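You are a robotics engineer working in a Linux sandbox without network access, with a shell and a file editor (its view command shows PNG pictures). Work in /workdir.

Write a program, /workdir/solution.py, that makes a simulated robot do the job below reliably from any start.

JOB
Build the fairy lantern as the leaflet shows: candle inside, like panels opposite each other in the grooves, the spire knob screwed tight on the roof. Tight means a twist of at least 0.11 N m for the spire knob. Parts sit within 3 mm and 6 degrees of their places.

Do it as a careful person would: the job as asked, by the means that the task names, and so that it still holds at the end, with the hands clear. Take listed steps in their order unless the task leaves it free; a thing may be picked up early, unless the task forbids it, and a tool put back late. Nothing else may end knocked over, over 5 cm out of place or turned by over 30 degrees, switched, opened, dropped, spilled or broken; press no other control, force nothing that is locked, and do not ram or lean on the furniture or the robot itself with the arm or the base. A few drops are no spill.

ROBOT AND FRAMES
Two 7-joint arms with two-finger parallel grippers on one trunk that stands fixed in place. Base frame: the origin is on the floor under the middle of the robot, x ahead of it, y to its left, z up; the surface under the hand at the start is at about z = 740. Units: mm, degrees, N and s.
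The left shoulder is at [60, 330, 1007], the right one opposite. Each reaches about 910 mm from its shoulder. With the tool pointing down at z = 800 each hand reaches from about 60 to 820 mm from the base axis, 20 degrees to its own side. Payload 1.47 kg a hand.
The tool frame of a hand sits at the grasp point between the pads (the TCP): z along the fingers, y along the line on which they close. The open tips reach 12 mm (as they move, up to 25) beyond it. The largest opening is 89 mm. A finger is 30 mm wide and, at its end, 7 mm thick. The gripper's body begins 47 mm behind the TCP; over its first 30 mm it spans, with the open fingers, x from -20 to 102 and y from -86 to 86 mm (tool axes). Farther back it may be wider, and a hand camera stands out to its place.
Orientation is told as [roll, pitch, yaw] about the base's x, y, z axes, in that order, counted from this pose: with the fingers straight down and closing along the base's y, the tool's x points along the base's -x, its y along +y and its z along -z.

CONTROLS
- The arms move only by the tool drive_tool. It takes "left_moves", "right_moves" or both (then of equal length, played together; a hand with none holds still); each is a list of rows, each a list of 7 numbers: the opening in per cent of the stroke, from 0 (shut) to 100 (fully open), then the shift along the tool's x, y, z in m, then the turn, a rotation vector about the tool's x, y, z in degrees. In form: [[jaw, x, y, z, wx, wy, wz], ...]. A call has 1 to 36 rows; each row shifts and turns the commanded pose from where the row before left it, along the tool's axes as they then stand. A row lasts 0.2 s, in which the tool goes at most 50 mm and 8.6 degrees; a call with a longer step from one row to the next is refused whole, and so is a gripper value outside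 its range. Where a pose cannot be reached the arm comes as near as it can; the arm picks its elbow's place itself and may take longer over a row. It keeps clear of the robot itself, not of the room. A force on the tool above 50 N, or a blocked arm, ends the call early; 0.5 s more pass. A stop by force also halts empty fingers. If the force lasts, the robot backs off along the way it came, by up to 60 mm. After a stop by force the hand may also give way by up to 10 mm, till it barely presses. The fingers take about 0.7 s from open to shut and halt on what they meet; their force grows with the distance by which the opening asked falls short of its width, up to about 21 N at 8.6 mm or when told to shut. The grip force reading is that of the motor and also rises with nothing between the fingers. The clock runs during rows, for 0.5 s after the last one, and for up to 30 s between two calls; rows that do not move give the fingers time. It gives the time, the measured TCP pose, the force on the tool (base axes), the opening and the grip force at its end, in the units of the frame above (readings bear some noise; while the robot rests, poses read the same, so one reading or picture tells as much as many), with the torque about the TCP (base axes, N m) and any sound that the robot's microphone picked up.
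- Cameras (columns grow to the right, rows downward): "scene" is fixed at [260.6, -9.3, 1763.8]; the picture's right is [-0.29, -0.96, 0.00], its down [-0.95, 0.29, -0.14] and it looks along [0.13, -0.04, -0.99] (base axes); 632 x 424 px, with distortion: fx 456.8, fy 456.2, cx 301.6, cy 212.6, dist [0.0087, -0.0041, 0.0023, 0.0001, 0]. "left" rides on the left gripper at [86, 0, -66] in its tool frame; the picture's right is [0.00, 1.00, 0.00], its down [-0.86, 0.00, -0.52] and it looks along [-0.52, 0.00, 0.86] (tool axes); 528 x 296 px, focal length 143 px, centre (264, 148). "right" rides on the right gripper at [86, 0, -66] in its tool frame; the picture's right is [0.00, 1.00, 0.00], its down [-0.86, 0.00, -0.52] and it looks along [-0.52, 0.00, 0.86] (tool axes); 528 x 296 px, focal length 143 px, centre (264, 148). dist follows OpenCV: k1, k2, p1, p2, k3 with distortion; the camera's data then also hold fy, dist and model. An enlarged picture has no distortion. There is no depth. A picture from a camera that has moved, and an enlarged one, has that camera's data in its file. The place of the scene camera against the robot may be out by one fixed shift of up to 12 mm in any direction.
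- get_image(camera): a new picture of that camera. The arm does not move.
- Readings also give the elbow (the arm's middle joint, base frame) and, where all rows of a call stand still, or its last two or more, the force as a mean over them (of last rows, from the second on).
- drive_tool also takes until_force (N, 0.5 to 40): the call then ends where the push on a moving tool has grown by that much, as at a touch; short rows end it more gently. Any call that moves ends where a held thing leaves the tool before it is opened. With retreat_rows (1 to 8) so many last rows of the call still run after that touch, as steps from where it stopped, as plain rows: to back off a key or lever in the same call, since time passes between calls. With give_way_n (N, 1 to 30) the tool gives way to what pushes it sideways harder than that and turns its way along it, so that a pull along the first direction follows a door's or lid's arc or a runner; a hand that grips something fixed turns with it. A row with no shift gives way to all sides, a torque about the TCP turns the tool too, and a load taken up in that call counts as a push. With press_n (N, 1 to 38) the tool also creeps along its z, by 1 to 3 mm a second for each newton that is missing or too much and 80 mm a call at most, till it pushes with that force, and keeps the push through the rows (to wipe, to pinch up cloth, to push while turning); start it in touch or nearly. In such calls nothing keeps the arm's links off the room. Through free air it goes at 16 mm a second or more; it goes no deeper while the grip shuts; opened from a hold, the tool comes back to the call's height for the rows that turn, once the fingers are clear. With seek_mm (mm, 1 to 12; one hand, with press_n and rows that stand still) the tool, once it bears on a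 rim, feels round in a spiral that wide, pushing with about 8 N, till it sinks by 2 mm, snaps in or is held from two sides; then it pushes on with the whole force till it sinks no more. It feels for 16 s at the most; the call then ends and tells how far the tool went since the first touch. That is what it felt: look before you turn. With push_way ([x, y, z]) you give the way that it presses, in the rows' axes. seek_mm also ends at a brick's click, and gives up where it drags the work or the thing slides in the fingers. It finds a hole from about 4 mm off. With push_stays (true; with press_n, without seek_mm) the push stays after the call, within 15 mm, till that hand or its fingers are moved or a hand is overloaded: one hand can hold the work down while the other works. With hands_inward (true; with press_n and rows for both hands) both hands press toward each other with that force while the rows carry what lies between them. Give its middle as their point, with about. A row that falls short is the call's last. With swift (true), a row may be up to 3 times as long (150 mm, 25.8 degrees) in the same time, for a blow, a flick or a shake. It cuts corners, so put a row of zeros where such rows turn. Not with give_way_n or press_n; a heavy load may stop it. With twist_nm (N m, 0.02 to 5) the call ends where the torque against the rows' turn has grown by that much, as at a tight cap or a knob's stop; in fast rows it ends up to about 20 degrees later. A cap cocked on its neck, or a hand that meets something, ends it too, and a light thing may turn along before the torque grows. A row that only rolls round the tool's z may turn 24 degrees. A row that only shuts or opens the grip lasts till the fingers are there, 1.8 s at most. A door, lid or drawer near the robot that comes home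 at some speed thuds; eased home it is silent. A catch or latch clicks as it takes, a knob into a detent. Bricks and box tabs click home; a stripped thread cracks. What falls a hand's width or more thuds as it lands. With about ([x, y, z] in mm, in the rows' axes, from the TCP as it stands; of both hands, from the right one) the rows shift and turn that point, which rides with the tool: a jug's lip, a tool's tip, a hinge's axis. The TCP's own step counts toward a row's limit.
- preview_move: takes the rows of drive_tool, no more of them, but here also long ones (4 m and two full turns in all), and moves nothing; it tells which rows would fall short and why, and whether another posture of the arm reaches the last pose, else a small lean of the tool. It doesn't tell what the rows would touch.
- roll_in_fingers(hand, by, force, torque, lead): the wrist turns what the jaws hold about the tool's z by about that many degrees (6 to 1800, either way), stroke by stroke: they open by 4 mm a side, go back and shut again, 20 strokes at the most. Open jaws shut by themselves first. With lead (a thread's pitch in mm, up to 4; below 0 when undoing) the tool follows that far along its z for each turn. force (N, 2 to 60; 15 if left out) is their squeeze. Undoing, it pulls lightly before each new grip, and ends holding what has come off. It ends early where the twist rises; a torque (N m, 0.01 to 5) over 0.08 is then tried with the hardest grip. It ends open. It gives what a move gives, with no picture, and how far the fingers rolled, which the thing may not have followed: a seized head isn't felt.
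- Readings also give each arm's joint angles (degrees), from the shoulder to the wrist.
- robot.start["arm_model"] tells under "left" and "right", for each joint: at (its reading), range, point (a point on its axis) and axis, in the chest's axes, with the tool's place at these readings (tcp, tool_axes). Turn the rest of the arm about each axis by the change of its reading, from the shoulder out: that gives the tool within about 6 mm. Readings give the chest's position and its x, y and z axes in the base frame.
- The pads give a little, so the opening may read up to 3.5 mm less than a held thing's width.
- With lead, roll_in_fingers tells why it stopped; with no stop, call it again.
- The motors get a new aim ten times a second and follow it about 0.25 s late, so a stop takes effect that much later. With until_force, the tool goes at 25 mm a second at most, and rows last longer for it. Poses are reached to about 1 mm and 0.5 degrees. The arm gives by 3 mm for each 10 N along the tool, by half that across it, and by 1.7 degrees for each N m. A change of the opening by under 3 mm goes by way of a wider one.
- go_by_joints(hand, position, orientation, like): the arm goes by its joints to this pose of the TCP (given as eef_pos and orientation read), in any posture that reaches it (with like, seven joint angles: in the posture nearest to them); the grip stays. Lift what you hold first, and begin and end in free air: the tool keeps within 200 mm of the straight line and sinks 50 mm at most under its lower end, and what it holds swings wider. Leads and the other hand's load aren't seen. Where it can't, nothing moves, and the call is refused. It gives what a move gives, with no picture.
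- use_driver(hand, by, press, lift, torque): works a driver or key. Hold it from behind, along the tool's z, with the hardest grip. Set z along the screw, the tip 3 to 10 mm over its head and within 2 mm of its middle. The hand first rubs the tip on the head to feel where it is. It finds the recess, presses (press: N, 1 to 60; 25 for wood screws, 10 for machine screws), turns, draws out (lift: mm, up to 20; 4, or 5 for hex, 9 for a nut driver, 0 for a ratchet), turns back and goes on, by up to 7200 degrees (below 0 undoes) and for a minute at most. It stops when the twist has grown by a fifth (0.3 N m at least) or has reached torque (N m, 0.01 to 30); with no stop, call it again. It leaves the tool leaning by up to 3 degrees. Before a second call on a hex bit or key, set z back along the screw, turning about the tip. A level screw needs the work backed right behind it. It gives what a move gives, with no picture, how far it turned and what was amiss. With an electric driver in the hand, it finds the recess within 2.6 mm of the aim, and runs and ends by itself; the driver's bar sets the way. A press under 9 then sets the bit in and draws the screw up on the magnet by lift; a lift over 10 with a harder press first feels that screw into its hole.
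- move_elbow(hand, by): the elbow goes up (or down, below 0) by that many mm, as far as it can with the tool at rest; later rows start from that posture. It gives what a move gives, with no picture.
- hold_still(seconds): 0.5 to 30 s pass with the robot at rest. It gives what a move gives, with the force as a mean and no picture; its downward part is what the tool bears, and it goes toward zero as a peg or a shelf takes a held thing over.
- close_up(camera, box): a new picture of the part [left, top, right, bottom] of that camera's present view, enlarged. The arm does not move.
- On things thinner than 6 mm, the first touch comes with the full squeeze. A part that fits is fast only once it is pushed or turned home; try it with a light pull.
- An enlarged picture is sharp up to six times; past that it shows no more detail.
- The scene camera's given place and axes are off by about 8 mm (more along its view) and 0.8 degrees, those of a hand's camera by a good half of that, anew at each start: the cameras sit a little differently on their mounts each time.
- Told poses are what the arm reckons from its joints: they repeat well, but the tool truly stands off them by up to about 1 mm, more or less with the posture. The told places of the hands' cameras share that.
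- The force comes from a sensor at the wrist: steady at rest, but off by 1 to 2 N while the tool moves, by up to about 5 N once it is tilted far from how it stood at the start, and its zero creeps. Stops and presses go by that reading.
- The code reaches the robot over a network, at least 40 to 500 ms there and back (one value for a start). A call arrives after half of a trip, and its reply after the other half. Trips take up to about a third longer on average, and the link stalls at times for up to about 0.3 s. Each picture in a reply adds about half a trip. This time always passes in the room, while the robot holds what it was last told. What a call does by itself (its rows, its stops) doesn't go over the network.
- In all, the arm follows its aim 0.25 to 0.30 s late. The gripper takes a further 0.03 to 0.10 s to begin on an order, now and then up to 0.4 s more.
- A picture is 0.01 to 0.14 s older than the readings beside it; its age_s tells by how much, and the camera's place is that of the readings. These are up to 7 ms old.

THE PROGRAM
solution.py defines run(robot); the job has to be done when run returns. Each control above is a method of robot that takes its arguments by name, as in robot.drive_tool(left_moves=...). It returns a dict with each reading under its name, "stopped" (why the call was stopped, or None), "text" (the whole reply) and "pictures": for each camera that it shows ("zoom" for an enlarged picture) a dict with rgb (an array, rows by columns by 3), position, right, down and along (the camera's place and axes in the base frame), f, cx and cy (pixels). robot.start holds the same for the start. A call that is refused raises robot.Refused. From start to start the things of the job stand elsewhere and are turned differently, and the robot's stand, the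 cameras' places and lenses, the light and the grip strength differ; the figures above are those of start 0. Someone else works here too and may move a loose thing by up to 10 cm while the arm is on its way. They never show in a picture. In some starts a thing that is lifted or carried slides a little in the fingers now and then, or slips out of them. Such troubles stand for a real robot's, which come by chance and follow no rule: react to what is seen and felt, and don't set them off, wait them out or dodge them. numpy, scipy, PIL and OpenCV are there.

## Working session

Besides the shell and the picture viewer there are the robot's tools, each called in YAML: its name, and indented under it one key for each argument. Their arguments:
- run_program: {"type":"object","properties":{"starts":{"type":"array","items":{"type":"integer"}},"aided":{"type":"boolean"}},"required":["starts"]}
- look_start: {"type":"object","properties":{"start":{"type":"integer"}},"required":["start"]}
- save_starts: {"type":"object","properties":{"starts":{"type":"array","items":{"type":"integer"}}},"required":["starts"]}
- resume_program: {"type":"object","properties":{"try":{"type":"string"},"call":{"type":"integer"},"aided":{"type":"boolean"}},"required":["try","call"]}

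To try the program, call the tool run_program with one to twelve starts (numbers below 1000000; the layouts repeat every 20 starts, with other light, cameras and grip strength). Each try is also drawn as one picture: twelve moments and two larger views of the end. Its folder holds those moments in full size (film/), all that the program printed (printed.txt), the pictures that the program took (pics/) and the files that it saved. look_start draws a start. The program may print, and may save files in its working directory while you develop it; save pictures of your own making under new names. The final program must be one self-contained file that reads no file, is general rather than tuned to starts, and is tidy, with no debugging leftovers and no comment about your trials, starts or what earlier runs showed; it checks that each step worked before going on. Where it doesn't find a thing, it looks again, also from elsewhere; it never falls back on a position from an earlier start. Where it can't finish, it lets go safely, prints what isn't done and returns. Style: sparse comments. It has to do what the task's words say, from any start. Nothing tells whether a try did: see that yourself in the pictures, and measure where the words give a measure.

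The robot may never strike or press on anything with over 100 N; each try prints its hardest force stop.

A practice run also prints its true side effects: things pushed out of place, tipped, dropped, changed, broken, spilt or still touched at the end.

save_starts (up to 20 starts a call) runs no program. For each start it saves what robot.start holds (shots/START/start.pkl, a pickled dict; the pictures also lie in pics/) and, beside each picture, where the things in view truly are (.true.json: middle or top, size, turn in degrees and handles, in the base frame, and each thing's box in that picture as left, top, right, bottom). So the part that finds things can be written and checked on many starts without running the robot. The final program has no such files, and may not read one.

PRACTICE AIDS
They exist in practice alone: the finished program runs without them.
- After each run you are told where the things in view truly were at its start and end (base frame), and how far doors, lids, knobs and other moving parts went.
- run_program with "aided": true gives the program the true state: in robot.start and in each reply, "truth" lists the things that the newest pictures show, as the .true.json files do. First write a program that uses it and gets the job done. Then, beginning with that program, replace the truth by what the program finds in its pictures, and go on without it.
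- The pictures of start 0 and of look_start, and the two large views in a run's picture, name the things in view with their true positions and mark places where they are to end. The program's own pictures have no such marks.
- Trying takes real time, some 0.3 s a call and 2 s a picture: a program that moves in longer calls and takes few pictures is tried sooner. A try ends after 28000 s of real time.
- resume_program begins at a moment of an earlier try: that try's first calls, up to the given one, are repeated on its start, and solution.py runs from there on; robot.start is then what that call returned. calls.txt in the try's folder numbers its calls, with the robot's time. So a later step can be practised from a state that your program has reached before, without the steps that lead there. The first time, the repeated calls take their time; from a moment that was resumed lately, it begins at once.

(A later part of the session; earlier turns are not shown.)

```bash
cd /workdir; cat dev/src/e_bench.py; cat dev/off.py; cat dev/src/z_data.py; cat dev/build.py
```

```text
# ---------------------------------------------------------------- the bench

HIGH = 1090.0
BENCH = (120, 780, -600, 560)
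STATIONS = {"left": ((500, 380), (350, 230), (500, 80)), "right": ((430, -370), (500, -220), (360, -70))}
NUMBERS = {ROOF: 1, POST: 4, MOON: 2, STAR: 2, KNOB: 1, CANDLE: 1}
RACK_DEPTH = {POST: 11.0, MOON: 17.0, STAR: 17.0}
FOUND = 0.5


class Part:
    """A part where it was last seen; `place` is where it belongs on the base, once it is built in."""

    def __init__(self, kind, T):
        self.kind, self.pose, self.place = kind, T, None

    @property
    def middle(self):
        return carry(self.pose, self.kind.middle)

    @property
    def corners(self):
        return carry(self.pose, self.kind.corners)


def gap(a, A, b, B):
    """About the distance between two placed shapes."""
    rough = norm(carry(A, a.middle) - carry(B, b.middle)) - a.radius - b.radius
    if rough > 60:
        return rough
    between = inv(A) @ B
    return min(a.distance(carry(between, b.point)).min(), b.distance(carry(inv(between), a.point)).min())


def turned_over(kind, T, tilt, count):
    """An upright pose tilted in `count` directions about the part's body."""
    body = carry(T, kind.rough.middle)
    return [twisted(T, np.r_[0, 0, 0, rot(Z * 360 * k / count) @ X * tilt], body) for k in range(count)]


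class Bench:
    """Knows what stands where, and takes the arms about between it."""

    def __init__(self, robot):
        self.robot, self.arms = robot, [Arm(robot, "left"), Arm(robot, "right")]
        self.base, self.parts, self.board_z = None, [], TABLE_Z
        feet = [arm.linkage.points[0, :2] for arm in self.arms] + [(-40, 0)]
        self.fixtures = [(COLUMN, pose((*foot, TABLE_Z))) for foot in feet]

    def others(self, *but):
        for arm in self.arms:
            if arm.load:
                arm.load.pose = arm.tool @ arm.hold
        return [(part.kind, part.pose) for part in self.parts if part not in but]

    # ------------------------------------------------------------ moving

    def cost(self, arm, T, opening, but=None):
        """How awkward a tool pose is: near a joint's limit, near an obstacle, or with the camera outward."""
        hand = (fingers(round(opening)), HAND)
        gaps = [min(gap(piece, T, shape, S) for piece in hand)
                for shape, S in self.others(but, arm.load) + self.fixtures]
        gaps = np.array(gaps + [min(carry(T, piece.corners)[:, 2].min() for piece in hand) - TABLE_Z])
        margin = arm.linkage.posture(T)[1]
        outward = norm((T @ arm.mount)[:2, 3] - self.base.pose[:2, 3]) - norm(T[:2, 3] - self.base.pose[:2, 3])
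        across = max(0, -arm.outward * arm.linkage.bearing(T) - 55)
        return (20 * np.exp(-np.maximum(gaps, 0) / 8).sum() + (max(0, 45 - margin) / 6) ** 2 + 0.04 * outward
                + (across / 6) ** 2 + 1000 * (gaps.min() < 0 or margin < 10))

    def travel_height(self, arm, goal):
        start, top = arm.aim, TABLE_Z + 100
        way = start[:2, 3] + np.linspace(0, 1, 20)[:, None] * (goal[:2, 3] - start[:2, 3])
        for kind, T in self.others(arm.load):
            if norm(way - T[:2, 3]).min() < 190:
                top = max(top, carry(T, kind.corners)[:, 2].max())
        carried = [fingers(0).corners, HAND.corners] + ([carry(arm.hold, arm.load.kind.corners)] if arm.load else [])
        hang = max((-np.vstack(carried) @ T[2, :3]).max() for T in (start, goal))
        return max(start[2, 3], goal[2, 3], top + hang + 22)

    def travel(self, arm, goal):
        """Up, across and down, with the other arm out of the way."""
        for other in self.arms:
            if other is not arm and not other.parked:
                self.park(other)
        arm.parked = False
        self.cross(arm, goal)

    def cross(self, arm, goal):
        height = self.travel_height(arm, goal)
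        stopped = arm.move(at_height(arm.aim, height), at_height(goal, height), goal, rest=3,
                           step=30 if arm.load else 45)
        self.check_grip(arm)
        if stopped or arm.off(goal) > 8:
            arm.aim, height = arm.tool, max(height + 50, HIGH - 40)
            arm.move(at_height(arm.aim, height))
            arm.swing(at_height(goal, height))
            if arm.move(goal, rest=3) or arm.off(goal) > 8:
                raise Trouble(f"the {arm.side} arm does not reach its goal")
            self.check_grip(arm)
        arm.tuck_elbow()

    def check_grip(self, arm):
        if arm.load and arm.opening < 1.2:
            self.others()
            part, arm.load = arm.load, None
            raise Lost(part, "slipped out of the fingers")

    def parking(self, arm):
        if arm.outward > 0:
            return pose((430, 620, HIGH), tool_axes(180))
        return pose((520, min(-340, self.base.pose[1, 3] - 430) if self.base else -340, HIGH), tool_axes(180))

    def park(self, arm):
        self.cross(arm, self.parking(arm))
        arm.parked = True

    def wake(self):
        for arm in self.arms:
            arm.move(at_height(arm.tool, HIGH))
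            arm.swing(self.parking(arm))
            arm.parked = True

    # ------------------------------------------------------------ looking

    def survey(self):
        """Pictures of the whole bench from above."""
        views = []
        for arm in self.arms:
            arm.jaw = STROKE
            for x, y in STATIONS[arm.side]:
                self.travel(arm, arm.aiming_at(np.array([x, y, TABLE_Z]), 430, 90, 30))
                views.append(arm.look(prism([(330, 200, TABLE_Z)], (450, y - 20)), 0))
        return views

    def viewpoints(self, arm, part, count, distance=270.0):
        """Tool poses that show a part from different sides."""
        options, others = [], self.others(part, arm.load)
        for yaw in range(0, 360, 30):
            T = arm.aiming_at(part.middle, distance, yaw + 15)
            eye, points = (T @ arm.mount)[:3, 3], carry(part.pose, part.kind.rough.point)
            hidden = np.zeros(len(points), bool)
            for shape, S in others:
                hidden |= shape.blocks(carry(inv(S), eye), carry(inv(S), points))
            turn = abs(wrap(yaw - yaw_and_tip(arm.aim)[0]))
            options.append((self.cost(arm, T, STROKE) + 20 * hidden.mean() + 0.01 * turn, yaw, T))
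        chosen = []
        for cost, yaw, T in sorted(options, key=lambda option: option[0]):
            if cost < 1000 and all(abs(wrap(yaw - earlier)) >= 60 for earlier, _ in chosen):
                chosen.append((yaw, T))
        if not chosen:
            raise Trouble(f"the {part.kind.name} cannot be seen from near")
        return [T for _, T in chosen[:count]]

    def rests(self, kind):
        """The poses in which a loose part may rest, apart from where."""
        if kind.symmetry == 0:
            upright = [pose(Z * z) for z in (TABLE_Z, self.board_z)]
            return upright + [T for rest in upright for T in turned_over(kind, rest, 90, 6)]
        z = self.board_z + (2 if kind in RACK_DEPTH else 0)
        return [pose(Z * z, rot(Z * yaw)) for yaw in range(-kind.symmetry // 2, kind.symmetry // 2, 30 if kind is POST else 10)]

    def recognise(self, kind, guess, views, but=None):
        """The best fit of a loose part near a guess; a round one may also be tilted or lying."""
        views = [view for view in views if view.shows(carry(guess, kind.rough.corners)).mean() > 0.4] or views
        options = dict(others=self.others(but), sunk=RACK_DEPTH.get(kind, 0))
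        freedom = [10, 10, 10, 20, 20, 1e-3] if kind.symmetry == 0 else [10, 10, 5, 4, 4, 15]
        fit = best_fit(kind, [guess], views, freedom, **options)
        if kind.symmetry == 0 and fit.score < 0.72:
            upright = pose(carry(guess, kind.rough.middle) - kind.rough.middle)
            guesses = [fit.pose, upright, *turned_over(kind, upright, 35, 6), *turned_over(kind, upright, 90, 10)]
            fit = best_fit(kind, guesses, views, freedom, **options)
        return fit

    def spot(self, kind, views, count, region=BENCH, but=None):
        """The poses of up to `count` parts of a kind that are not known yet, best first."""
        known = self.others(but)
        candidates = [T for _, T in search(kind, views, self.rests(kind), region)
                      if all(shape.distance(carry(inv(S) @ T, [kind.rough.middle]))[0] > 6 for shape, S in known)]
        fits = [self.recognise(kind, T, views, but) for T in candidates[:count + 2]]
        ranked = sorted(((fit.score, fit.pose) for fit in fits if fit.score > FOUND), key=lambda entry: -entry[0])
        return [T for _, T in apart(ranked, kind, 15)[:count]]

    def take_stock(self, views):
        for kind, number in NUMBERS.items():
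            missing = number - sum(part.kind is kind for part in self.parts)
            if missing:
                self.parts += [Part(kind, T) for T in self.spot(kind, views, missing)]

    def examine(self, arm, part):
        """Measures a loose part from near; returns the views."""
        arm.jaw, views = STROKE, []
        for T in self.viewpoints(arm, part, 2):
            self.travel(arm, T)
            views.append(arm.look(part.corners, 25))
        fit = self.recognise(part.kind, part.pose, views, part)
        if fit.scores.min() < FOUND:
            raise Lost(part, "is not where it was")
        part.pose = fit.pose
        return views

    def find_again(self, part):
        """Looks round where a part was, then over the whole bench."""
        arm = min(self.arms, key=lambda arm: abs(part.middle[1] - 0.8 * arm.linkage.points[0, 1]) + 200 * bool(arm.load))
        arm.jaw = arm.jaw if arm.load else STROKE
        (x, y), views = part.middle[:2], []
        part.pose = at_height(pose(part.pose[:3, 3]), self.board_z)
        for T in self.viewpoints(arm, part, 2, distance=330):
            self.travel(arm, T)
            views.append(arm.look(prism([(130, 130, self.board_z + 20)], (x, y)), 10))
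        found = self.spot(part.kind, views, 1, (x - 160, x + 160, y - 160, y + 160), part)
        found = found or self.spot(part.kind, self.survey(), 1, but=part)
        if not found:
            self.parts.remove(part)
            raise Trouble(f"a {part.kind.name} is nowhere to be seen")
        part.pose = found[0]

    # ------------------------------------------------------------ getting to know the bench

    def explore(self):
        self.wake()
        for _ in range(2):
            views = self.survey()
            for arm in self.arms:
                arm.balance = board_balance([view for view in views if view.arm is arm])
            self.board_z = TABLE_Z + 8
            found = self.spot(BASE, views, 1)
            if found:
                break
        else:
            raise Trouble("the base is nowhere to be seen")
        self.base = Part(BASE, found[0])
        self.parts.append(self.base)
        for arm in self.arms[::-1]:
            self.calibrate(arm, [view for view in views if view.arm is arm])
        self.board_z = self.base.pose[2, 3]
        self.take_stock(views)
        self.fixtures.append(find_board(views, self.base.pose))
        for part in self.parts:
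            if part.kind in RACK_DEPTH:
                stand = prism([(30, 25 + part.kind.corners[:, 1].max() / 2, z) for z in (-5, RACK_DEPTH[part.kind])])
                self.fixtures.append((Shape([stand], spacing=10), part.pose))

    def calibrate(self, arm, far_views):
        """Finds how the camera sits on the hand, from views of the base at many turns of the wrist."""
        for _ in range(3):
            top, views = carry(self.base.pose, Z * BASE.height), []
            bearing = arm.linkage.bearing(pose(top))
            for turn, pitch, distance in ((45, 0, 220), (130, 0, 85), (130, 30, 140),
                                          (230, 30, 140), (225, 0, 220), (310, 0, 85)):
                R = tool_axes(bearing + arm.outward * turn, pitch)
                self.travel(arm, pose(top - distance * R[:, 2], R))
                views.append(arm.look(self.base.corners, 20))
            level = pose(self.base.pose[:3, 3], rot(Z * wrap(heading(self.base.pose[:3, 0]), 90)))
            arm.mount = MOUNT
            fit = Fit(BASE, level, views, [20, 20, 10, 0.1, 0.1, 10], spread=7, calibrate=True)
            if fit.scores.min() > FOUND:
                self.base.pose = Fit(BASE, fit.pose, views + far_views, [5, 5, 5, 0.1, 0.1, 5],
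                                     spread=2, calibrate=True).pose
                return
            arm.mount = MOUNT
            self.find_again(self.base)
        raise Trouble(f"the {arm.side} camera does not show the base well")


def board_balance(views):
    """Channel gains that make the board grey: it is the bluest of the bright things."""
    pixels = np.vstack([view.rgb[::3, ::3].reshape(-1, 3) for view in views]) + 1
    pixels = pixels[(pixels.min(1) > np.percentile(pixels.min(1), 60)) & (pixels.max(1) < 250)]
    blueness = pixels[:, 2] / pixels[:, 0]
    pixels = pixels[blueness > 0.96 * np.percentile(blueness, 90)]
    return np.median(pixels[:, 1:2] / pixels, axis=0)


def find_board(views, base):
    """The board as a box: the bright grey patch round the base."""
    step, z = 2.0, base[2, 3]
    grid = np.mgrid[BENCH[0]:BENCH[1]:step, BENCH[2]:BENCH[3]:step, z:z + 1].transpose(1, 2, 3, 0)[:, :, 0]
    votes = np.zeros(grid.shape[:2])
    for view in views:
        pixels = view.project(grid)
        inside = ((pixels > 0) & (pixels < view.size - 1)).all(-1)
        bright = sample(view.rgb[..., 2], pixels) > 0.55 * np.median(view.rgb[..., 0])
        votes += inside * bright * (sample(view.map(("grey",)), pixels) - 0.5)
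    _, labels = cv2.connectedComponents(cv2.morphologyEx((votes > 0.1).astype(np.uint8), cv2.MORPH_OPEN, np.ones((3, 3))))
    near = labels[(norm(grid - base[:3, 3]) < 130) & (labels > 0)]
    patch = grid[labels == np.bincount(near, minlength=1).argmax()][:, :2]
    middle, size, angle = cv2.minAreaRect(patch.astype(np.float32))
    box = prism([(size[0] / 2 + 3, size[1] / 2 + 3, height) for height in (TABLE_Z - 5, z)])
    return Shape([box], spacing=4), pose((*middle, 0), rot(Z * angle))
"""offline helpers"""
import pickle,sys,time,json,glob
for f in ('a_head','b_shapes','c_vision','d_arm','e_bench'):
    exec(compile(open(f'/workdir/dev/src/{f}.py').read(),f,'exec'))
np.set_printoptions(precision=2,suppress=True,linewidth=170)
class FA:
    def __init__(s,side): s.side=side; s.mount=MOUNT.copy(); s.balance=np.ones(3)
def load(path):
    d=pickle.load(open(path,'rb')); arms={k:FA(k) for k in('left','right')}; V=[]
    for v in d['views']:
        a=arms[v['side']]; a.tool=v['tool']; a.opening=v['opening']
        w=View(a,v['pic']); w.tag=v['tag']; w.side=v['side']; w.raw=v['pic']['rgb']; V.append(w)
    return d,arms,V
KINDS={'base':BASE,'post':POST,'moon':MOON,'star':STAR,'candle':CANDLE,'knob':KNOB,'roof':ROOF}
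def tpose(t,kind):
    R=rot(Z*(t['yaw']+(90 if kind in(MOON,STAR) else 0)))
    return pose(np.array(t['centre'])-R@kind.middle,R)
def truths(d,name):
    out=[]
    for t in d['truth']:
        if name in t['name'] and not any(norm(np.subtract(t['centre'],o['centre']))<8 for o in out): out.append(t)
    return sorted(out,key=lambda t:t['centre'][0])
def overlay(view,items,s=2,crop=True,others=(),sunk=0):
    im=cv2.resize(view.raw,None,fx=s,fy=s,interpolation=cv2.INTER_CUBIC); P=[]
    for kind,T in items:
        e=Edges(kind,T,view,0.6,others,sunk); sure,_=e.match(np.zeros(len(e.point)))
        for p,o,q in zip((view.project(e.point)+.5)*s-.5,e.outer,sure):
            c=((0,255,255) if o else (60,120,255)) if q>.5 else ((255,0,0) if o else (255,0,255))
            cv2.circle(im,(int(round(p[0]*16)),int(round(p[1]*16))),10,c,-1,cv2.LINE_AA,4); P.append(p)
    if crop and P:
        P=np.array(P); a=np.maximum(P.min(0)-25,0).astype(int); b=(P.max(0)+25).astype(int); im=im[a[1]:b[1],a[0]:b[0]]
    return im
def sheet(ims,out='/tmp/m1.png',width=1600):
    rows=[[]];x=0
    for i in ims:
        if x+i.shape[1]>width and rows[-1]: rows.append([]);x=0
        rows[-1].append(i);x+=i.shape[1]+2
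    H=sum(max(i.shape[0] for i in r)+2 for r in rows); W=max(sum(i.shape[1]+2 for i in r) for r in rows)
    M=np.zeros((H,W,3),np.uint8);y=0
    for r in rows:
        x=0
        for i in r: M[y:y+i.shape[0],x:x+i.shape[1]]=i; x+=i.shape[1]+2
        y+=max(i.shape[0] for i in r)+2
    cv2.imwrite(out,M[...,::-1])
SETS=['009_start26','009_start35','009_start36','009_start25','009_start31','009_start21']
def calibrated(name):
    d,arms,V=load(f'/workdir/runs/{name}/data.pkl'); T0=tpose(truths(d,'base')[0],BASE); out={}
    for side,a in arms.items():
        cal=[v for v in V if v.side==side and v.tag=='cal']
        F=Fit(BASE,T0,cal,[20,20,8,.3,.3,10],spread=6,calibrate=True)
        ring=carry(F.pose,[np.r_[rot(Z*t)[:2,:2]@(74,s),0] for t in (0,90,180,270) for s in range(-70,70,5)])
        px=np.vstack([sample(v.rgb,v.project(ring[v.shows(ring,[(BASE,F.pose)])])) for v in cal])
        c=np.median(px/px[:,1:2],0); a.balance=1/c
        for v in V: v.maps={}
        F=Fit(BASE,F.pose,cal,[20,20,8,.3,.3,10],spread=2,calibrate=True); out[side]=F
    return d,arms,V,out,T0
def tpose2(t,kind):
    T=tpose(t,kind)
    if t['tilt']>10:
        R=rot(-Y*t['tilt']); T=pose(np.array(t['centre'])-R@kind.middle,R)
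    return T

import pickle
DATA=[];TAG=['']
_vi=View.__init__
def _init(s,arm,pic):
    _vi(s,arm,pic); DATA.append(dict(side=arm.side,tool=arm.tool,pic=pic,opening=arm.opening,tag=TAG[0],joints=arm.joints))
View.__init__=_init
def run(robot):
    np.set_printoptions(precision=0,suppress=True)
    L,R=Arm(robot,'left'),Arm(robot,'right')
    T={}
    def upd(d):
        for t in d.get('truth',[]):
            if 'centre' in t: T[(t['name'],tuple(t['centre']))]=t
    upd(robot.start)
    get=lambda n:[t for k,t in T.items() if n in k[0]]
    park={L:pose((330,520,1100),tool_axes(90)),R:pose((330,-520,1100),tool_axes(-90))}
    worst={L:0,R:0}
    def go(a,*g):
        a.move(*g,rest=3)
        e=norm(a.tool[:3,3]-g[-1][:3,3]); dj=a.joints-a.linkage.posture(g[-1])[0]
        worst[a]=np.maximum(worst[a],np.abs(dj))
        if e>2: print('missed',a.side,TAG[0],g[-1][:3,3],round(e),a.joints); a.aim=a.tool
    for a in (L,R):
        a.move(at_height(a.tool,1100)); a.swing(park[a])
    TAG[0]='survey'
    for a in (L,R):
        sg=1 if a is L else -1
        for x,y in (((520,400),(340,240),(520,80)) if a is L else ((340,400),(520,240),(340,80))):
            go(a,a.aiming_at(np.array([x,sg*y,750.]),420,sg*90,30))
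            a.look(prism([(330,200,750)],(450,sg*y)),0)
        upd(robot.get_image(camera=a.side))
        if a is L: a.move(park[a])
    B=np.array(get('lantern base')[0]['centre'])+[0,0,10]
    for a in (R,L):
        sg=1 if a is L else -1
        TAG[0]='cal'
        bear=a.linkage.bearing(pose(B))
        for turn,pitch,dist in ((40,0,400),(40,30,240),(130,0,175),(220,30,240),(220,0,400),(310,0,175)):
            go(a,a.aiming_at(B,dist,bear+sg*turn,pitch))
            a.look(BASE.corners+B-[0,0,20],15)
        go(a,at_height(a.tool,1000))
        for name in ('candle','roof','knob','post','moon','star'):
            TAG[0]=name
            t=sorted(get(name),key=lambda t:t['centre'][0])[0 if name!='star' else -1]; P=np.array(t['centre']); bear=a.linkage.bearing(pose(P))
            if (P[1]>B[1]+40)!=(a is L): continue
            opts=[]
            for yaw in range(0,360,15):
                g=a.aiming_at(P,270,yaw)
                opts.append((max(0,35-a.linkage.posture(g)[1])*5+.1*norm((g@a.mount)[:2,3]-B[:2]),yaw,g))
            opts.sort(key=lambda o:o[0]); o1=opts[0]; o2=[o for o in opts if abs(wrap(o[1]-o1[1]))>=75][0]
            for o in (o1,o2):
                go(a,at_height(a.tool,1000),at_height(o[2],1000),o[2])
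                r=max(t['size'])*.55
                a.look(P+prism([(r,r,0)]),25)
        go(a,at_height(a.tool,1100),park[a])
    print(worst[L],worst[R])
    if robot.start['left_eef_pos'][0]<0 or len(DATA)>0:
        r=robot.preview_move(left_moves=[[100,0,0,.05,0,0,0],[100,0,0.9,.0,0,0,0]])
        pickle.dump(r,open('preview.pkl','wb'))
    pickle.dump(dict(views=DATA,truth=list(T.values()),start={k:v for k,v in robot.start.items() if k!='pictures'}),open('data.pkl','wb'))
import sys
parts=sys.argv[1:]
src=''.join(open(f'/workdir/dev/src/{p}.py').read() for p in parts)
open('/workdir/solution.py','w').write(src)
compile(src,'solution.py','exec'); print(len(src.splitlines()),'lines')
```

View /workdir/start0/pics/000_scene.png

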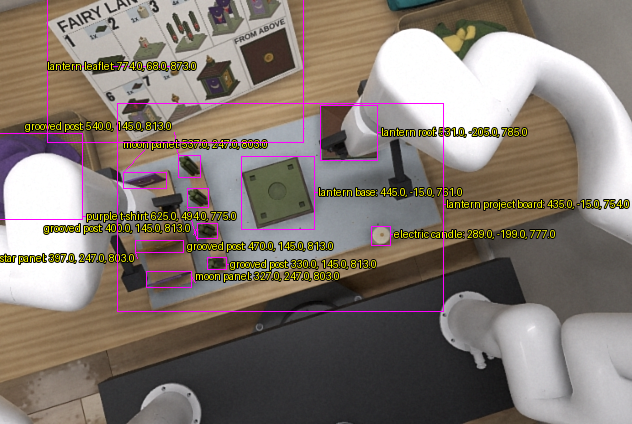

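```bash
cd /workdir; ls runs; cat dump2.py; python3 dump2.py | cut -c1-260 | head -50
```

```text
002_start0
003_start0
004_start0
005_start0
006_start0
007_start0
008_start6
008_start8
009_start21
009_start25
009_start26
009_start31
009_start35
009_start36
import json,glob,pickle
for s in range(20):
    th={}
    for c in ['scene','left','right']:
        for t in json.load(open(f'shots/{s}/pics/000_{c}.true.json'))['things']:
            if 'centre' in t: th[(t['name'],tuple(t['centre']))]=t
    d=pickle.load(open(f'shots/{s}/start.pkl','rb'))
    o=f'{s:2d} '
    for n in ['lantern base','electric candle','lantern roof','spire knob','lantern leaflet']:
        for k in th:
            if k[0]==n:
                t=th[k]; o+=f"{n.split()[-1]} {[int(v) for v in t['centre']]} y{int(t['yaw'])} t{t['tilt']} | "
    o+=''.join(k[0][0] for k in sorted([k for k in th if 'panel' in k[0]],key=lambda k:k[1][0]))
    o+=' '+str(set((th[k]['yaw'],th[k]['tilt']) for k in th if 'post' in k[0] or 'panel' in k[0]))
    print(o)
    print('     ',d['left_eef_pos'],d['right_eef_pos'])
 0 base [445, -15, 761] y-90 t0 | candle [289, -199, 777] y-52 t0 | roof [531, -205, 785] y75 t0 | knob [475, -333, 770] y-38 t0 | leaflet [774, 68, 873] y-82 t0 | mssm {(-90.0, 3), (-90.0, 0)}
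      [414.9, 205.2, 1039.5] [428.6, -175.6, 1055.0]
 1 base [545, 85, 761] y-90 t0 | candle [387, -58, 777] y41 t0 | roof [634, -69, 785] y89 t0 | knob [358, 110, 759] y-145 t0 | leaflet [831, 1, 873] y-90 t0 | mssm {(-90.0, 3), (-90.0, 0)}
      [359.7, 290.6, 1101.3] [462.5, -21.8, 1019.3]
 2 base [445, -65, 761] y-90 t0 | candle [299, 29, 777] y-106 t0 | roof [472, -247, 785] y8 t0 | knob [362, -234, 770] y146 t0 | leaflet [766, -50, 873] y-75 t0 | mssm {(-90.0, 3), (-90.0, 0)}
      [468.5, 318.9, 992.4] [438.3, -148.6, 996.5]
 3 base [445, -65, 761] y-90 t0 | candle [308, -177, 777] y-80 t0 | roof [460, -337, 785] y103 t0 | knob [258, -158, 759] y14 t0 | mssm {(-90.0, 3), (-90.0, 0)}
      [406.7, 220.1, 1033.0] [367.9, -135.4, 1084.1]
 4 base [445, 35, 761] y-90 t0 | candle [246, 47, 766] y179 t0 | roof [537, -210, 785] y46 t0 | knob [418, -98, 770] y-9 t0 | leaflet [776, -42, 873] y-85 t0 | mssm {(-90.0, 3), (-90.0, 0)}
      [391.4, 399.0, 1046.8] [507.5, -78.5, 1071.4]
 5 base [545, -65, 761] y-90 t0 | candle [676, -198, 777] y93 t0 | roof [407, -359, 785] y86 t0 | knob [414, -117, 770] y80 t0 | mssm {(-90.0, 3), (-90.0, 0)}
      [430.2, 171.1, 1039.0] [430.1, -171.7, 1044.8]
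 6 candle [172, 216, 758] y83 t90 | roof [471, -150, 785] y126 t0 | knob [206, 141, 762] y-121 t35 | mssm {(-90.0, 3), (-90.0, 0)}
      [420.2, 484.1, 1054.4] [549.7, -330.2, 1054.1]
 7 base [445, -65, 761] y-90 t0 | candle [394, -226, 777] y-172 t0 | roof [393, -366, 785] y-54 t0 | knob [244, -227, 759] y-175 t0 | leaflet [769, -85, 873] y-91 t0 | mssm {(-90.0, 3), (-90.0, 0)}
      [408.1, 218.5, 1036.2] [431.6, -166.7, 1068.5]
 8 base [445, 35, 761] y-90 t0 | candle [558, 73, 777] y99 t0 | roof [348, -236, 785] y152 t0 | knob [576, -51, 770] y95 t0 | leaflet [714, -61, 873] y-88 t0 | mssm {(-90.0, 3), (-90.0, 0)}
      [388.9, 303.4, 1060.3] [462.2, -23.8, 1091.7]
 9 base [445, -15, 761] y-90 t0 | candle [579, -19, 777] y-86 t0 | roof [535, -227, 785] y-172 t0 | knob [409, -294, 770] y-180 t0 | leaflet [764, 94, 873] y-98 t0 | mssm {(-90.0, 3), (-90.0, 0)}
      [455.8, 245.8, 1055.2] [369.3, -130.7, 1084.2]
10 base [395, 35, 761] y-90 t0 | candle [291, 67, 777] y-149 t0 | roof [460, -215, 785] y-164 t0 | knob [293, -275, 770] y-54 t0 | leaflet [724, 17, 873] y-81 t0 | mssm {(-90.0, 3), (-90.0, 0)}
      [504.0, 382.0, 1021.6] [462.2, -23.3, 1038.1]
11 base [445, -115, 761] y-90 t0 | candle [553, -150, 777] y96 t0 | roof [345, -422, 785] y-97 t0 | knob [320, -152, 770] y178 t0 | leaflet [755, -179, 873] y-89 t0 | mssm {(-90.0, 3), (-90.0, 0)}
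      [436.8, 153.8, 1028.5] [438.8, -148.1, 1002.1]
12 base [545, -65, 761] y-90 t0 | candle [327, 103, 758] y-88 t90 | roof [580, -340, 785] y175 t0 | knob [652, -152, 770] y-128 t0 | mssm {(-90.0, 3), (-90.0, 0)}
      [419.8, 195.8, 1052.5] [438.2, -150.2, 994.7]
13 base [495, 35, 761] y-90 t0 | candle [303, 31, 766] y122 t0 | roof [504, -165, 785] y140 t0 | knob [290, -165, 759] y-99 t0 | leaflet [801, -74, 873] y-92 t0 | mssm {(-90.0, 3), (-90.0, 0)}
      [267.2, 672.7, 1041.8] [462.6, -11.9, 1007.3]
14 base [445, -115, 761] y-90 t0 | candle [296, -220, 777] y-30 t0 | roof [457, -302, 785] y47 t0 | knob [292, -307, 770] y121 t0 | leaflet [770, -72, 873] y-84 t0 | mssm {(-90.0, 3), (-90.0, 0)}
      [430.9, 169.3, 1037.7] [421.0, -192.1, 1084.0]
15 base [445, -15, 761] y-90 t0 | candle [250, 37, 771] y-63 t19 | roof [552, -167, 785] y89 t0 | knob [463, -269, 770] y156 t0 | leaflet [752, 30, 873] y-83 t0 | mssm {(-90.0, 3), (-90.0, 0)}
      [386.9, 254.1, 1086.1] [454.1, -86.4, 1007.4]
16 base [545, -115, 761] y-90 t0 | candle [327, -96, 758] y-87 t91 | roof [621, -359, 785] y-116 t0 | knob [356, -260, 762] y-95 t35 | mssm {(-90.0, 3), (-90.0, 0)}
      [440.3, 143.4, 1020.6] [350.7, -173.9, 1099.1]
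17 base [445, 35, 761] y-90 t0 | candle [501, -67, 777] y91 t0 | roof [454, -170, 785] y-80 t0 | knob [352, -92, 770] y-147 t0 | leaflet [729, 86, 873] y-90 t0 | mssm {(-90.0, 3), (-90.0, 0)}
      [440.9, 413.2, 1051.7] [507.2, -86.8, 1026.0]
18 base [545, -15, 761] y-90 t0 | candle [388, 34, 777] y-39 t0 | roof [474, -182, 785] y30 t0 | knob [436, -298, 770] y-106 t0 | mssm {(-90.0, 3), (-90.0, 0)}
      [408.2, 217.8, 1061.3] [376.8, -106.2, 1099.8]
19 base [495, -15, 761] y-90 t0 | candle [381, 83, 777] y179 t0 | roof [484, -274, 785] y-6 t0 | knob [446, -145, 770] y-179 t0 | leaflet [790, 110, 873] y-90 t0 | mssm {(-90.0, 3), (-90.0, 0)}
      [455.3, 389.4, 1008.6] [459.2, -56.8, 1002.7]
```

```bash
cd /workdir; ls runs/00[2-8]*; for r in 005 006 007; do echo == $r; cut -c1-220 runs/${r}_start0/printed.txt | tail -42; done
```

```text
runs/002_start0:
calls.txt
film
film.png
pics
printed.txt
solution.py

runs/003_start0:
cal.pkl
calls.txt
film
film.png
pics
printed.txt
solution.py

runs/004_start0:
calls.txt
film
film.png
pics
printed.txt
solution.py

runs/005_start0:
calls.txt
film
film.png
pics
printed.txt
solution.py

runs/006_start0:
calls.txt
film
film.png
pics
printed.txt
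solution.py

runs/007_start0:
calls.txt
film
film.png
pics
printed.txt
solution.py

runs/008_start6:
calls.txt
data.pkl
film
film.png
pics
printed.txt
solution.py

runs/008_start8:
calls.txt
data.pkl
film
film.png
pics
printed.txt
solution.py
== 005
l go [ 400  300 1050] p [ 399.2  299.2 1051.1] o [0.1, 0.1, 90.1] F [ 0.  -0.1  0. ] M [0.02, 0.01, -0.01] w 22.1 0.0 t 337.2 None []
r go [ 531 -205  930] p [ 532.3 -204.4  931.4] o [0.4, 0.0, -104.9] F [0.4 0.  0.6] M [-0.02, 0.05, 0.01] w 88.8 0.1 t 338.8 None []
   T {'name': 'lantern roof', 'centre': [531.0, -205.0, 785.0], 'size': [122.0, 122.0, 68.0], 'yaw': 75.0, 'tilt': 0, 'foot_top_z': [751.0, 819.0]}
r go [ 532.2 -205.1  900. ] p [ 532.2 -204.9  900.3] o [0.1, 0.3, -104.8] F [0.2 0.3 0.2] M [-0.05, 0.02, 0.0] w 88.8 0.1 t 339.7 None []
r go [ 532.2 -205.1  820. ] p [ 531.5 -205.2  820.4] o [0.0, 0.2, -104.8] F [ 0.  -0.4 -0.3] M [0.05, 0.0, 0.01] w 88.8 0.0 t 341.3 None []
r go [ 532.2 -205.1  820. ] p [ 531.6 -205.   819.6] o [0.0, 0.2, -104.8] F [ 0.1 -0.3 -0.1] M [0.03, 0.02, 0.01] w 88.8 0.1 t 342.6 None []
r go [ 532.2 -205.1  820. ] p [ 532.5 -205.4  820.3] o [0.0, 0.2, -104.8] F [ 0.  -0.4  0.1] M [0.04, 0.01, 0.01] w 88.8 0.0 t 344.0 None []
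r grip p [ 532.4 -205.4  820.3] o [0.0, 0.2, -104.9] F [-0.8 -0.5  0.8] M [-0.09, 0.1, -0.02] w 29.9 20.8 t 345.8 None []
r go [ 532.2 -205.1 1000. ] p [ 532.3 -205.6 1000.6] o [0.0, 0.2, -105.0] F [ 0.  -0.4 -1.4] M [0.05, 0.02, 0.01] w 29.9 20.7 t 347.3 None []
r go [ 400 -100 1020] p [ 399.8  -99.9 1020.4] o [-0.2, 0.1, -89.9] F [ 0.2  0.  -1.4] M [0.0, 0.03, 0.01] w 29.9 20.7 t 348.8 None []
l go [ 400  250 1050] p [ 400.7  249.5 1049.8] o [-0.3, 0.2, -179.9] F [-0.1 -0.2 -0.1] M [0.04, -0.01, 0.0] w 22.1 0.1 t 352.0 None []
l go [ 400  250 1050] p [ 400.4  249.6 1049.8] o [0.1, 0.2, -89.7] F [ 0.2 -0.1  0.1] M [0.02, 0.03, 0.0] w 22.1 0.1 t 354.9 None []
l go [ 400.     28.43 1031.45] p [ 400.2   28.2 1030.9] o [-0.6, -57.8, -89.5] F [-0.1 -0.1 -0.8] M [-0.08, -0.01, 0.02] w 22.1 0.0 t 357.1 None []
r go [ 400. -160. 1020.] p [ 400.5 -146.3 1020.6] o [0.4, -54.9, -90.2] F [ 0.2 -0.1 -1.8] M [0.03, 0.02, -0.02] w 29.9 20.9 t 359.6 None []
r go [ 400. -100. 1020.] p [ 399.7 -100.6 1019.3] o [-0.3, -0.1, -90.3] F [ 0.1 -0.1 -1.7] M [0.02, 0.01, 0.01] w 29.9 20.6 t 361.8 None []
l go [ 400  300 1050] p [ 400.3  300.3 1050.4] o [0.2, 0.1, -90.2] F [-0.1 -0.1 -0.1] M [0.02, -0.01, -0.01] w 22.1 0.1 t 364.2 None []
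l go [ 400  300 1050] p [ 400.8  299.3 1049.8] o [0.1, 0.1, 179.9] F [ 0.1 -0.1  0.1] M [0.01, 0.01, 0.0] w 22.1 0.0 t 367.2 None []
l go [ 400  300 1050] p [ 400.3  299.6 1050. ] o [-0.1, 0.1, 90.0] F [ 0.  -0.1  0. ] M [-0.01, 0.0, 0.0] w 22.1 0.1 t 370.1 None []
r go [ 446.2  -15.1 1020. ] p [ 446.   -16.  1019.6] o [-0.3, -0.1, -90.2] F [ 0.2 -0.2 -1.3] M [0.03, 0.03, 0.0] w 29.9 20.7 t 372.1 None []
r go [446.2 -15.1 960. ] p [446.5 -15.6 959.5] o [-0.3, -0.1, -90.2] F [ 0.  -0.2 -1.6] M [0.02, 0.01, 0.0] w 29.9 21.1 t 374.4 None []
r go [446.2 -15.1 925. ] p [446.4 -15.6 952.5] o [-0.2, 0.2, -90.2] F [ 0.4 -0.2 -0.9] M [0.03, 0.02, -0.01] w 29.9 20.7 t 377.3 stopped in row 11 (right hand): the force on the tool changed by as much as was asked; the 
r go [446.2 -15.1 925. ] p [446.3 -15.7 951.8] o [-0.3, 0.1, -90.2] F [ 0.  -0.2 -0.7] M [0.05, 0.01, 0.02] w 29.9 20.9 t 379.0 stopped in row 6 (right hand): the force on the tool changed by as much as was asked; the co
r grip p [446.4 -15.8 951.8] o [-0.3, 0.1, -90.2] F [ 0.2 -0.2  0.1] M [0.03, 0.04, 0.02] w 53.6 0.1 t 380.2 None []
r go [ 446.2  -15.1 1020. ] p [ 445.6  -15.7 1019.9] o [-0.3, 0.1, -90.2] F [ 0.2 -0.4 -0.2] M [0.05, 0.04, 0.01] w 53.6 0.0 t 381.2 None []
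   T {'name': 'lantern roof', 'centre': [446.0, -16.0, 916.0], 'size': [122.0, 122.0, 68.0], 'yaw': 90.0, 'tilt': 1, 'foot_top_z': [881.0, 951.0]}
r go [ 475 -333 1020] p [ 474.5 -332.8 1020.7] o [0.2, 0.1, 179.9] F [ 0.   0.1 -0.1] M [-0.02, 0.03, -0.01] w 53.6 0.1 t 384.3 None []
r go [ 475 -333  900] p [ 475.  -333.9  900.3] o [0.2, -0.2, 179.9] F [-0.3 -0.2 -0.3] M [0.03, -0.04, 0.01] w 53.6 0.1 t 385.5 None []
   T {'name': 'spire knob', 'centre': [475.0, -333.0, 770.0], 'size': [27.0, 27.0, 38.0], 'yaw': -38.0, 'tilt': 0, 'foot_top_z': [751.0, 789.0]}
r go [ 476.2 -333.1  880. ] p [ 476.7 -333.2  880.7] o [0.2, 0.0, 179.9] F [ 0.2 -0.2  0.2] M [0.03, 0.04, 0.01] w 53.6 0.0 t 386.4 None []
r go [ 476.2 -333.1  778. ] p [ 476.4 -333.8  779.2] o [0.2, 0.1, 179.9] F [ 0.1 -0.3  0.3] M [0.04, 0.03, 0.0] w 53.6 0.0 t 388.2 None []
r go [ 476.2 -333.1  778. ] p [ 476.6 -332.9  778. ] o [0.2, 0.1, 179.9] F [ 0.2 -0.3  0.1] M [0.03, 0.04, 0.0] w 53.6 0.0 t 389.6 None []
r grip p [ 476.5 -332.8  778. ] o [0.2, 0.1, 179.9] F [0. 0. 0.] M [0.03, 0.04, 0.0] w 26.9 20.6 t 391.0 None []
r go [ 476.2 -333.1 1000. ] p [ 475.6 -332.4  999.4] o [0.2, 0.0, 179.9] F [ 0.1 -0.5 -1.2] M [0.08, 0.02, 0.0] w 26.9 21.4 t 392.7 None []
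r go [ 400 -100 1020] p [ 399.6  -99.5 1019.1] o [0.0, -0.3, -89.9] F [ 0.3 -0.1 -0.3] M [0.01, 0.05, 0.01] w 26.9 20.9 t 395.7 None []
l go [ 400  250 1050] p [ 400.8  249.5 1049.7] o [0.0, 0.3, -179.8] F [-0.1 -0.2  0. ] M [0.04, 0.0, -0.01] w 22.1 0.1 t 398.9 None []
l go [ 400  250 1050] p [ 400.7  249.5 1049.6] o [0.3, 0.0, -89.9] F [-0.2 -0.2  0.3] M [0.01, -0.01, 0.01] w 22.1 0.2 t 401.9 None []
l go [ 400.     28.43 1051.45] p [ 401.4   29.  1051.1] o [0.1, -57.9, -90.1] F [ 0.   0.3 -1.1] M [-0.14, -0.01, 0.01] w 22.1 0.0 t 404.1 None []
r go [ 400. -160. 1020.] p [ 403.8 -133.5 1037.5] o [2.7, -39.4, -91.0] F [ 1.6  0.1 -2.7] M [-0.09, 0.17, -0.14] w 26.9 21.6 t 406.3 stopped in row 8 (right hand): the force on the tool passed its limit at 50 N (the rea
r go [ 400. -100. 1020.] p [ 399.4 -101.7 1020.2] o [0.1, -0.2, -90.0] F [-0.1 -0.2 -0.6] M [0.02, 0.0, 0.0] w 26.9 21.1 t 408.2 None [('stops so far', '1, the hardest at 50 N')]
l go [ 400  300 1050] p [ 395.   302.1 1043.8] o [-1.3, 1.5, -89.9] F [ 0.3 -0.5  0.1] M [0.06, 0.05, -0.01] w 22.1 0.0 t 410.3 None [('stops so far', '1, the hardest at 50 N')]
l go [ 400  300 1050] p [ 400.1  299.8 1049.6] o [-0.3, -0.2, -179.6] F [ 0.   0.  -0.1] M [0.01, 0.01, -0.01] w 22.1 0.0 t 413.5 None [('stops so far', '1, the hardest at 50 N')]
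l go [ 400  300 1050] p [ 400.2  299.5 1048.8] o [0.1, -0.4, 89.9] F [-0.1 -0.1  0.1] M [0.01, 0.0, 0.01] w 22.1 0.0 t 416.5 None [('stops so far', '1, the hardest at 50 N')]
== 006
left_finger_force: 0.1
left_joint angles: [-21.3, -29.0, 20.8, 128.7, 10.1, 78.9, -95.1]
left_elbow: [-25.8, 277.2, 1287.0]
right_eef_pos: [445.4, -16.5, 960.9]
right_orientation: [0.0, 0.2, 90.3]
right_wrist_force: [0.2, -0.1, 0.0]
right_mean force: [0.23, -0.22, 0.49]
right_moment: [0.0, 0.04, 0.01]
right_opening: 40.7
right_finger_force: 0.0
right_joint angles: [33.9, 5.6, 5.5, 111.3, -0.7, 63.3, 129.4]
right_elbow: [124.0, -280.9, 1293.0]
chest position: [-0.2, -0.2, 1007.0]
chest axes: [[1.0, 0.0, 0.0], [0.0, 1.0, 0.0], [0.0, 0.0, 1.0]]
fingers rolled: 180.0
strokes: 2
   T spire knob [446.0, -16.0, 956.0] -134.0 0 [937.0, 975.0]
r roll p [445.7 -16.8 960.4] o [0.0, 0.0, 90.4] F [ 0.1 -0.4  0. ] M [0.05, 0.03, 0.0] w 40.5 0.2 t 444.4 None [('fingers rolled', 180.0), ('strokes', 3)]
   T spire knob [445.0, -16.0, 955.0] 47.0 0 [936.0, 974.0]
r roll p [444.4 -17.8 960.4] o [-0.2, -0.2, 90.3] F [ 0.1 -0.2  0. ] M [0.02, 0.02, 0.0] w 39.6 0.0 t 467.0 None [('fingers rolled', 180.0), ('strokes', 3)]
   T spire knob [445.0, -16.0, 955.0] -130.0 0 [936.0, 974.0]
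r roll p [444.3 -19.1 960.2] o [-0.4, -0.3, 90.2] F [0.3 0.  0. ] M [-0.01, 0.05, 0.0] w 40.7 0.0 t 489.9 None [('fingers rolled', 180.0), ('strokes', 3)]
   T spire knob [444.0, -16.0, 954.0] 51.0 0 [935.0, 973.0]
r roll p [444.6 -18.5 959.8] o [-0.4, -0.4, 90.2] F [0.2 0.  0.1] M [0.0, 0.04, -0.01] w 41.2 0.1 t 512.9 None [('fingers rolled', 180.0), ('strokes', 3)]
   T spire knob [445.0, -15.0, 954.0] -127.0 0 [935.0, 973.0]
r roll p [444.1 -19.  959.8] o [-0.3, -0.2, 90.3] F [ 0.2 -0.1  0.2] M [0.0, 0.04, -0.01] w 41.2 0.1 t 535.6 None [('fingers rolled', 180.0), ('strokes', 3)]
   T spire knob [445.0, -15.0, 953.0] 55.0 0 [934.0, 972.0]
r roll p [444.4 -19.6 960.1] o [-0.4, -0.4, 90.0] F [ 0.2 -0.1  0.4] M [-0.01, 0.04, 0.0] w 41.2 0.0 t 558.6 None [('fingers rolled', 180.0), ('strokes', 3)]
   T spire knob [445.0, -16.0, 953.0] -122.0 0 [934.0, 972.0]
r roll p [444.9 -19.7 960.3] o [-0.8, -0.2, 90.3] F [ 0.  -0.2  0.1] M [0.02, 0.01, 0.0] w 41.2 0.2 t 581.5 None [('fingers rolled', 180.0), ('strokes', 3)]
   T spire knob [445.0, -16.0, 952.0] 60.0 0 [933.0, 971.0]
r roll p [445.6 -19.5 960.4] o [-0.5, -0.1, 89.9] F [ 0.2 -0.2  0.1] M [0.01, 0.03, 0.0] w 41.2 0.0 t 604.8 None [('fingers rolled', 180.0), ('strokes', 3)]
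   T spire knob [445.0, -16.0, 952.0] -118.0 0 [933.0, 971.0]
r roll p [446.5 -19.4 960.2] o [-0.6, -0.2, 89.9] F [ 0.3 -0.4  0. ] M [0.05, 0.05, 0.0] w 41.2 0.0 t 627.7 None [('fingers rolled', 180.0), ('strokes', 3)]
   T spire knob [445.0, -16.0, 951.0] 65.0 0 [932.0, 970.0]
r roll p [445.6 -19.9 959.9] o [-0.5, 0.0, 90.1] F [ 0.2 -0.5 -0.2] M [0.06, 0.04, 0.0] w 41.2 0.1 t 650.0 None [('fingers rolled', 180.0), ('strokes', 3)]
   T spire knob [445.0, -16.0, 951.0] -112.0 0 [932.0, 970.0]
r roll p [444.8 -20.6 960.5] o [-0.4, -0.1, 89.8] F [ 0.1 -0.4  0.2] M [0.05, 0.02, 0.0] w 40.7 0.1 t 672.6 None [('fingers rolled', 180.0), ('strokes', 3)]
   T spire knob [444.0, -16.0, 950.0] 75.0 0 [931.0, 969.0]
r go [ 444.8  -20.6 1020.5] p [ 444.7  -20.2 1020.8] o [-0.4, -0.2, 89.8] F [ 0.1 -0.2 -0.5] M [0.01, 0.02, -0.01] w 53.6 0.1 t 673.7 None []
   T lantern roof [444.0, -16.0, 905.0] 89.0 0 [871.0, 939.0]
   T lantern base [445.0, -15.0, 761.0] -90.0 0 [751.0, 771.0]
== 007
r go [446 -16 958] p [446.3 -15.7 957.9] o [0.1, 0.1, 90.2] F [-0.3 -0.4  0. ] M [0.05, -0.04, -0.01] w 40.7 0.2 t 674.6 None []
r go [446 -16 958] p [446.  -14.7 957.9] o [-0.2, 0.0, 0.1] F [ 0.  -0.2  0.2] M [0.03, 0.01, -0.01] w 40.7 0.1 t 679.4 None []
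r go [446 -16 958] p [445.6 -14.9 957. ] o [-0.3, 0.0, -4.8] F [ 0.  -0.3 -0.1] M [0.05, 0.02, 0.0] w 40.7 0.0 t 680.5 None []
r grip p [445.8 -15.4 957. ] o [-0.2, 0.1, -4.9] F [ 0.2 -0.9  0.1] M [0.11, 0.05, 0.0] w 26.5 21.0 t 681.8 None []
r turn p [445.8 -15.4 957. ] o [-0.2, 0.1, -4.9] F [ 0.2 -0.9  0.2] M [0.1, 0.04, 0.0] w 26.5 21.2 t 682.6 None []
r turn p [445.8 -15.4 957. ] o [-0.2, 0.1, -4.9] F [ 0.2 -0.7  0.1] M [0.08, 0.05, 0.0] w 26.5 20.9 t 683.4 None []
r turn p [445.8 -15.4 957. ] o [-0.2, 0.1, -4.9] F [ 0.3 -0.7  0.1] M [0.08, 0.05, 0.0] w 26.5 20.8 t 684.2 None []
r turn p [445.8 -15.4 957. ] o [-0.2, 0.1, -4.9] F [ 0.2 -0.8  0.2] M [0.09, 0.04, 0.0] w 26.5 20.9 t 685.0 None []
r turn p [445.8 -15.4 957. ] o [-0.2, 0.0, -4.9] F [ 0.3 -0.8  0.1] M [0.09, 0.05, 0.0] w 26.5 20.8 t 685.8 None []
r turn p [445.8 -15.4 957. ] o [-0.2, 0.0, -4.9] F [ 0.2 -0.8  0.1] M [0.08, 0.03, 0.0] w 26.5 21.3 t 686.6 None []
r turn p [445.8 -15.4 957. ] o [-0.2, 0.0, -4.9] F [ 0.2 -0.7  0.1] M [0.08, 0.03, 0.0] w 26.5 20.9 t 687.4 None []
r turn p [445.8 -15.4 956.9] o [-0.2, 0.0, -4.9] F [ 0.2 -0.7  0. ] M [0.07, 0.03, 0.0] w 26.5 20.8 t 688.1 None []
r turn p [445.8 -15.4 956.9] o [-0.2, 0.0, -4.9] F [ 0.3 -0.7  0.1] M [0.08, 0.05, 0.0] w 26.5 21.3 t 688.9 None []
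r turn p [445.8 -15.4 956.9] o [-0.2, 0.0, -4.9] F [ 0.3 -0.6 -0.1] M [0.06, 0.04, 0.0] w 26.5 20.9 t 689.7 None []
r turn p [445.8 -15.4 956.9] o [-0.2, 0.0, -4.9] F [ 0.2 -0.7  0. ] M [0.07, 0.04, 0.0] w 26.5 20.9 t 690.5 None []
r turn p [445.8 -15.4 956.9] o [-0.2, 0.0, -4.9] F [ 0.3 -0.7  0.2] M [0.08, 0.04, 0.0] w 26.5 20.7 t 691.3 None []
r turn p [445.8 -15.4 956.9] o [-0.2, 0.0, -4.9] F [ 0.2 -0.7  0.1] M [0.08, 0.03, 0.0] w 26.5 20.9 t 692.1 None []
r turn p [445.8 -15.4 956.9] o [-0.2, 0.0, -4.9] F [ 0.2 -0.6  0.1] M [0.07, 0.03, 0.0] w 26.5 21.1 t 692.9 None []
r grip p [445.8 -15.4 956.9] o [-0.2, 0.0, -4.9] F [ 0.4 -0.4  0.1] M [0.05, 0.06, -0.01] w 40.0 0.1 t 694.1 None []
r grip p [446.  -15.2 956.9] o [0.1, -0.2, -140.8] F [-0.1  0.   0.1] M [0.06, 0.03, 0.0] w 26.9 21.1 t 698.7 None []
r turn p [446.2 -15.5 957.2] o [0.2, -0.1, -156.8] F [ 0.1 -0.3  0.1] M [0.03, 0.01, 0.04] w 26.5 20.5 t 700.0 None []
r turn p [445.6 -15.3 957.2] o [0.2, -0.1, -172.6] F [ 0.4 -0.4  0.2] M [0.05, 0.07, 0.14] w 26.0 20.5 t 701.4 None []
   T [('roof', [444.0, -16.0, 905.0], 86.0, 0), ('knob', [444.0, -15.0, 951.0], 52.0, 0), ('base', [445.0, -15.0, 761.0], -90.0, 0)]
r turn p [446.1 -15.6 957.2] o [0.2, -0.1, 171.5] F [ 0.3 -0.5  0. ] M [0.03, 0.04, 0.23] w 26.5 20.7 t 703.0 None []
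   T [('roof', [444.0, -15.0, 905.0], 86.0, 0), ('knob', [444.0, -15.0, 951.0], 42.0, 0), ('base', [445.0, -15.0, 761.0], -90.0, 0)]
r grip p [445.8 -15.4 957. ] o [0.2, -0.1, 171.0] F [ 0.4 -0.3  0.2] M [0.04, 0.06, -0.01] w 40.0 0.0 t 704.3 None []
   T [('post', [488.0, -59.0, 821.0], -91.0, 0), ('post', [402.0, -58.0, 821.0], -91.0, 0), ('post', [488.0, 27.0, 821.0], -91.0, 0), ('post', [402.0, 28.0, 821.0], -92.0, 0), ('anel', [402.0, -15.0, 820.0], -91.0, 0), (
r go [ 445.8  -15.4 1017. ] p [ 445.4  -15.8 1016.9] o [0.2, -0.1, 170.9] F [ 0.3 -0.4 -0.2] M [0.06, 0.04, 0.0] w 53.1 0.2 t 705.4 None []
   T [('roof', [445.0, -15.0, 905.0], 88.0, 0), ('knob', [445.0, -15.0, 950.0], 45.0, 0), ('base', [445.0, -15.0, 761.0], -90.0, 0)]
```

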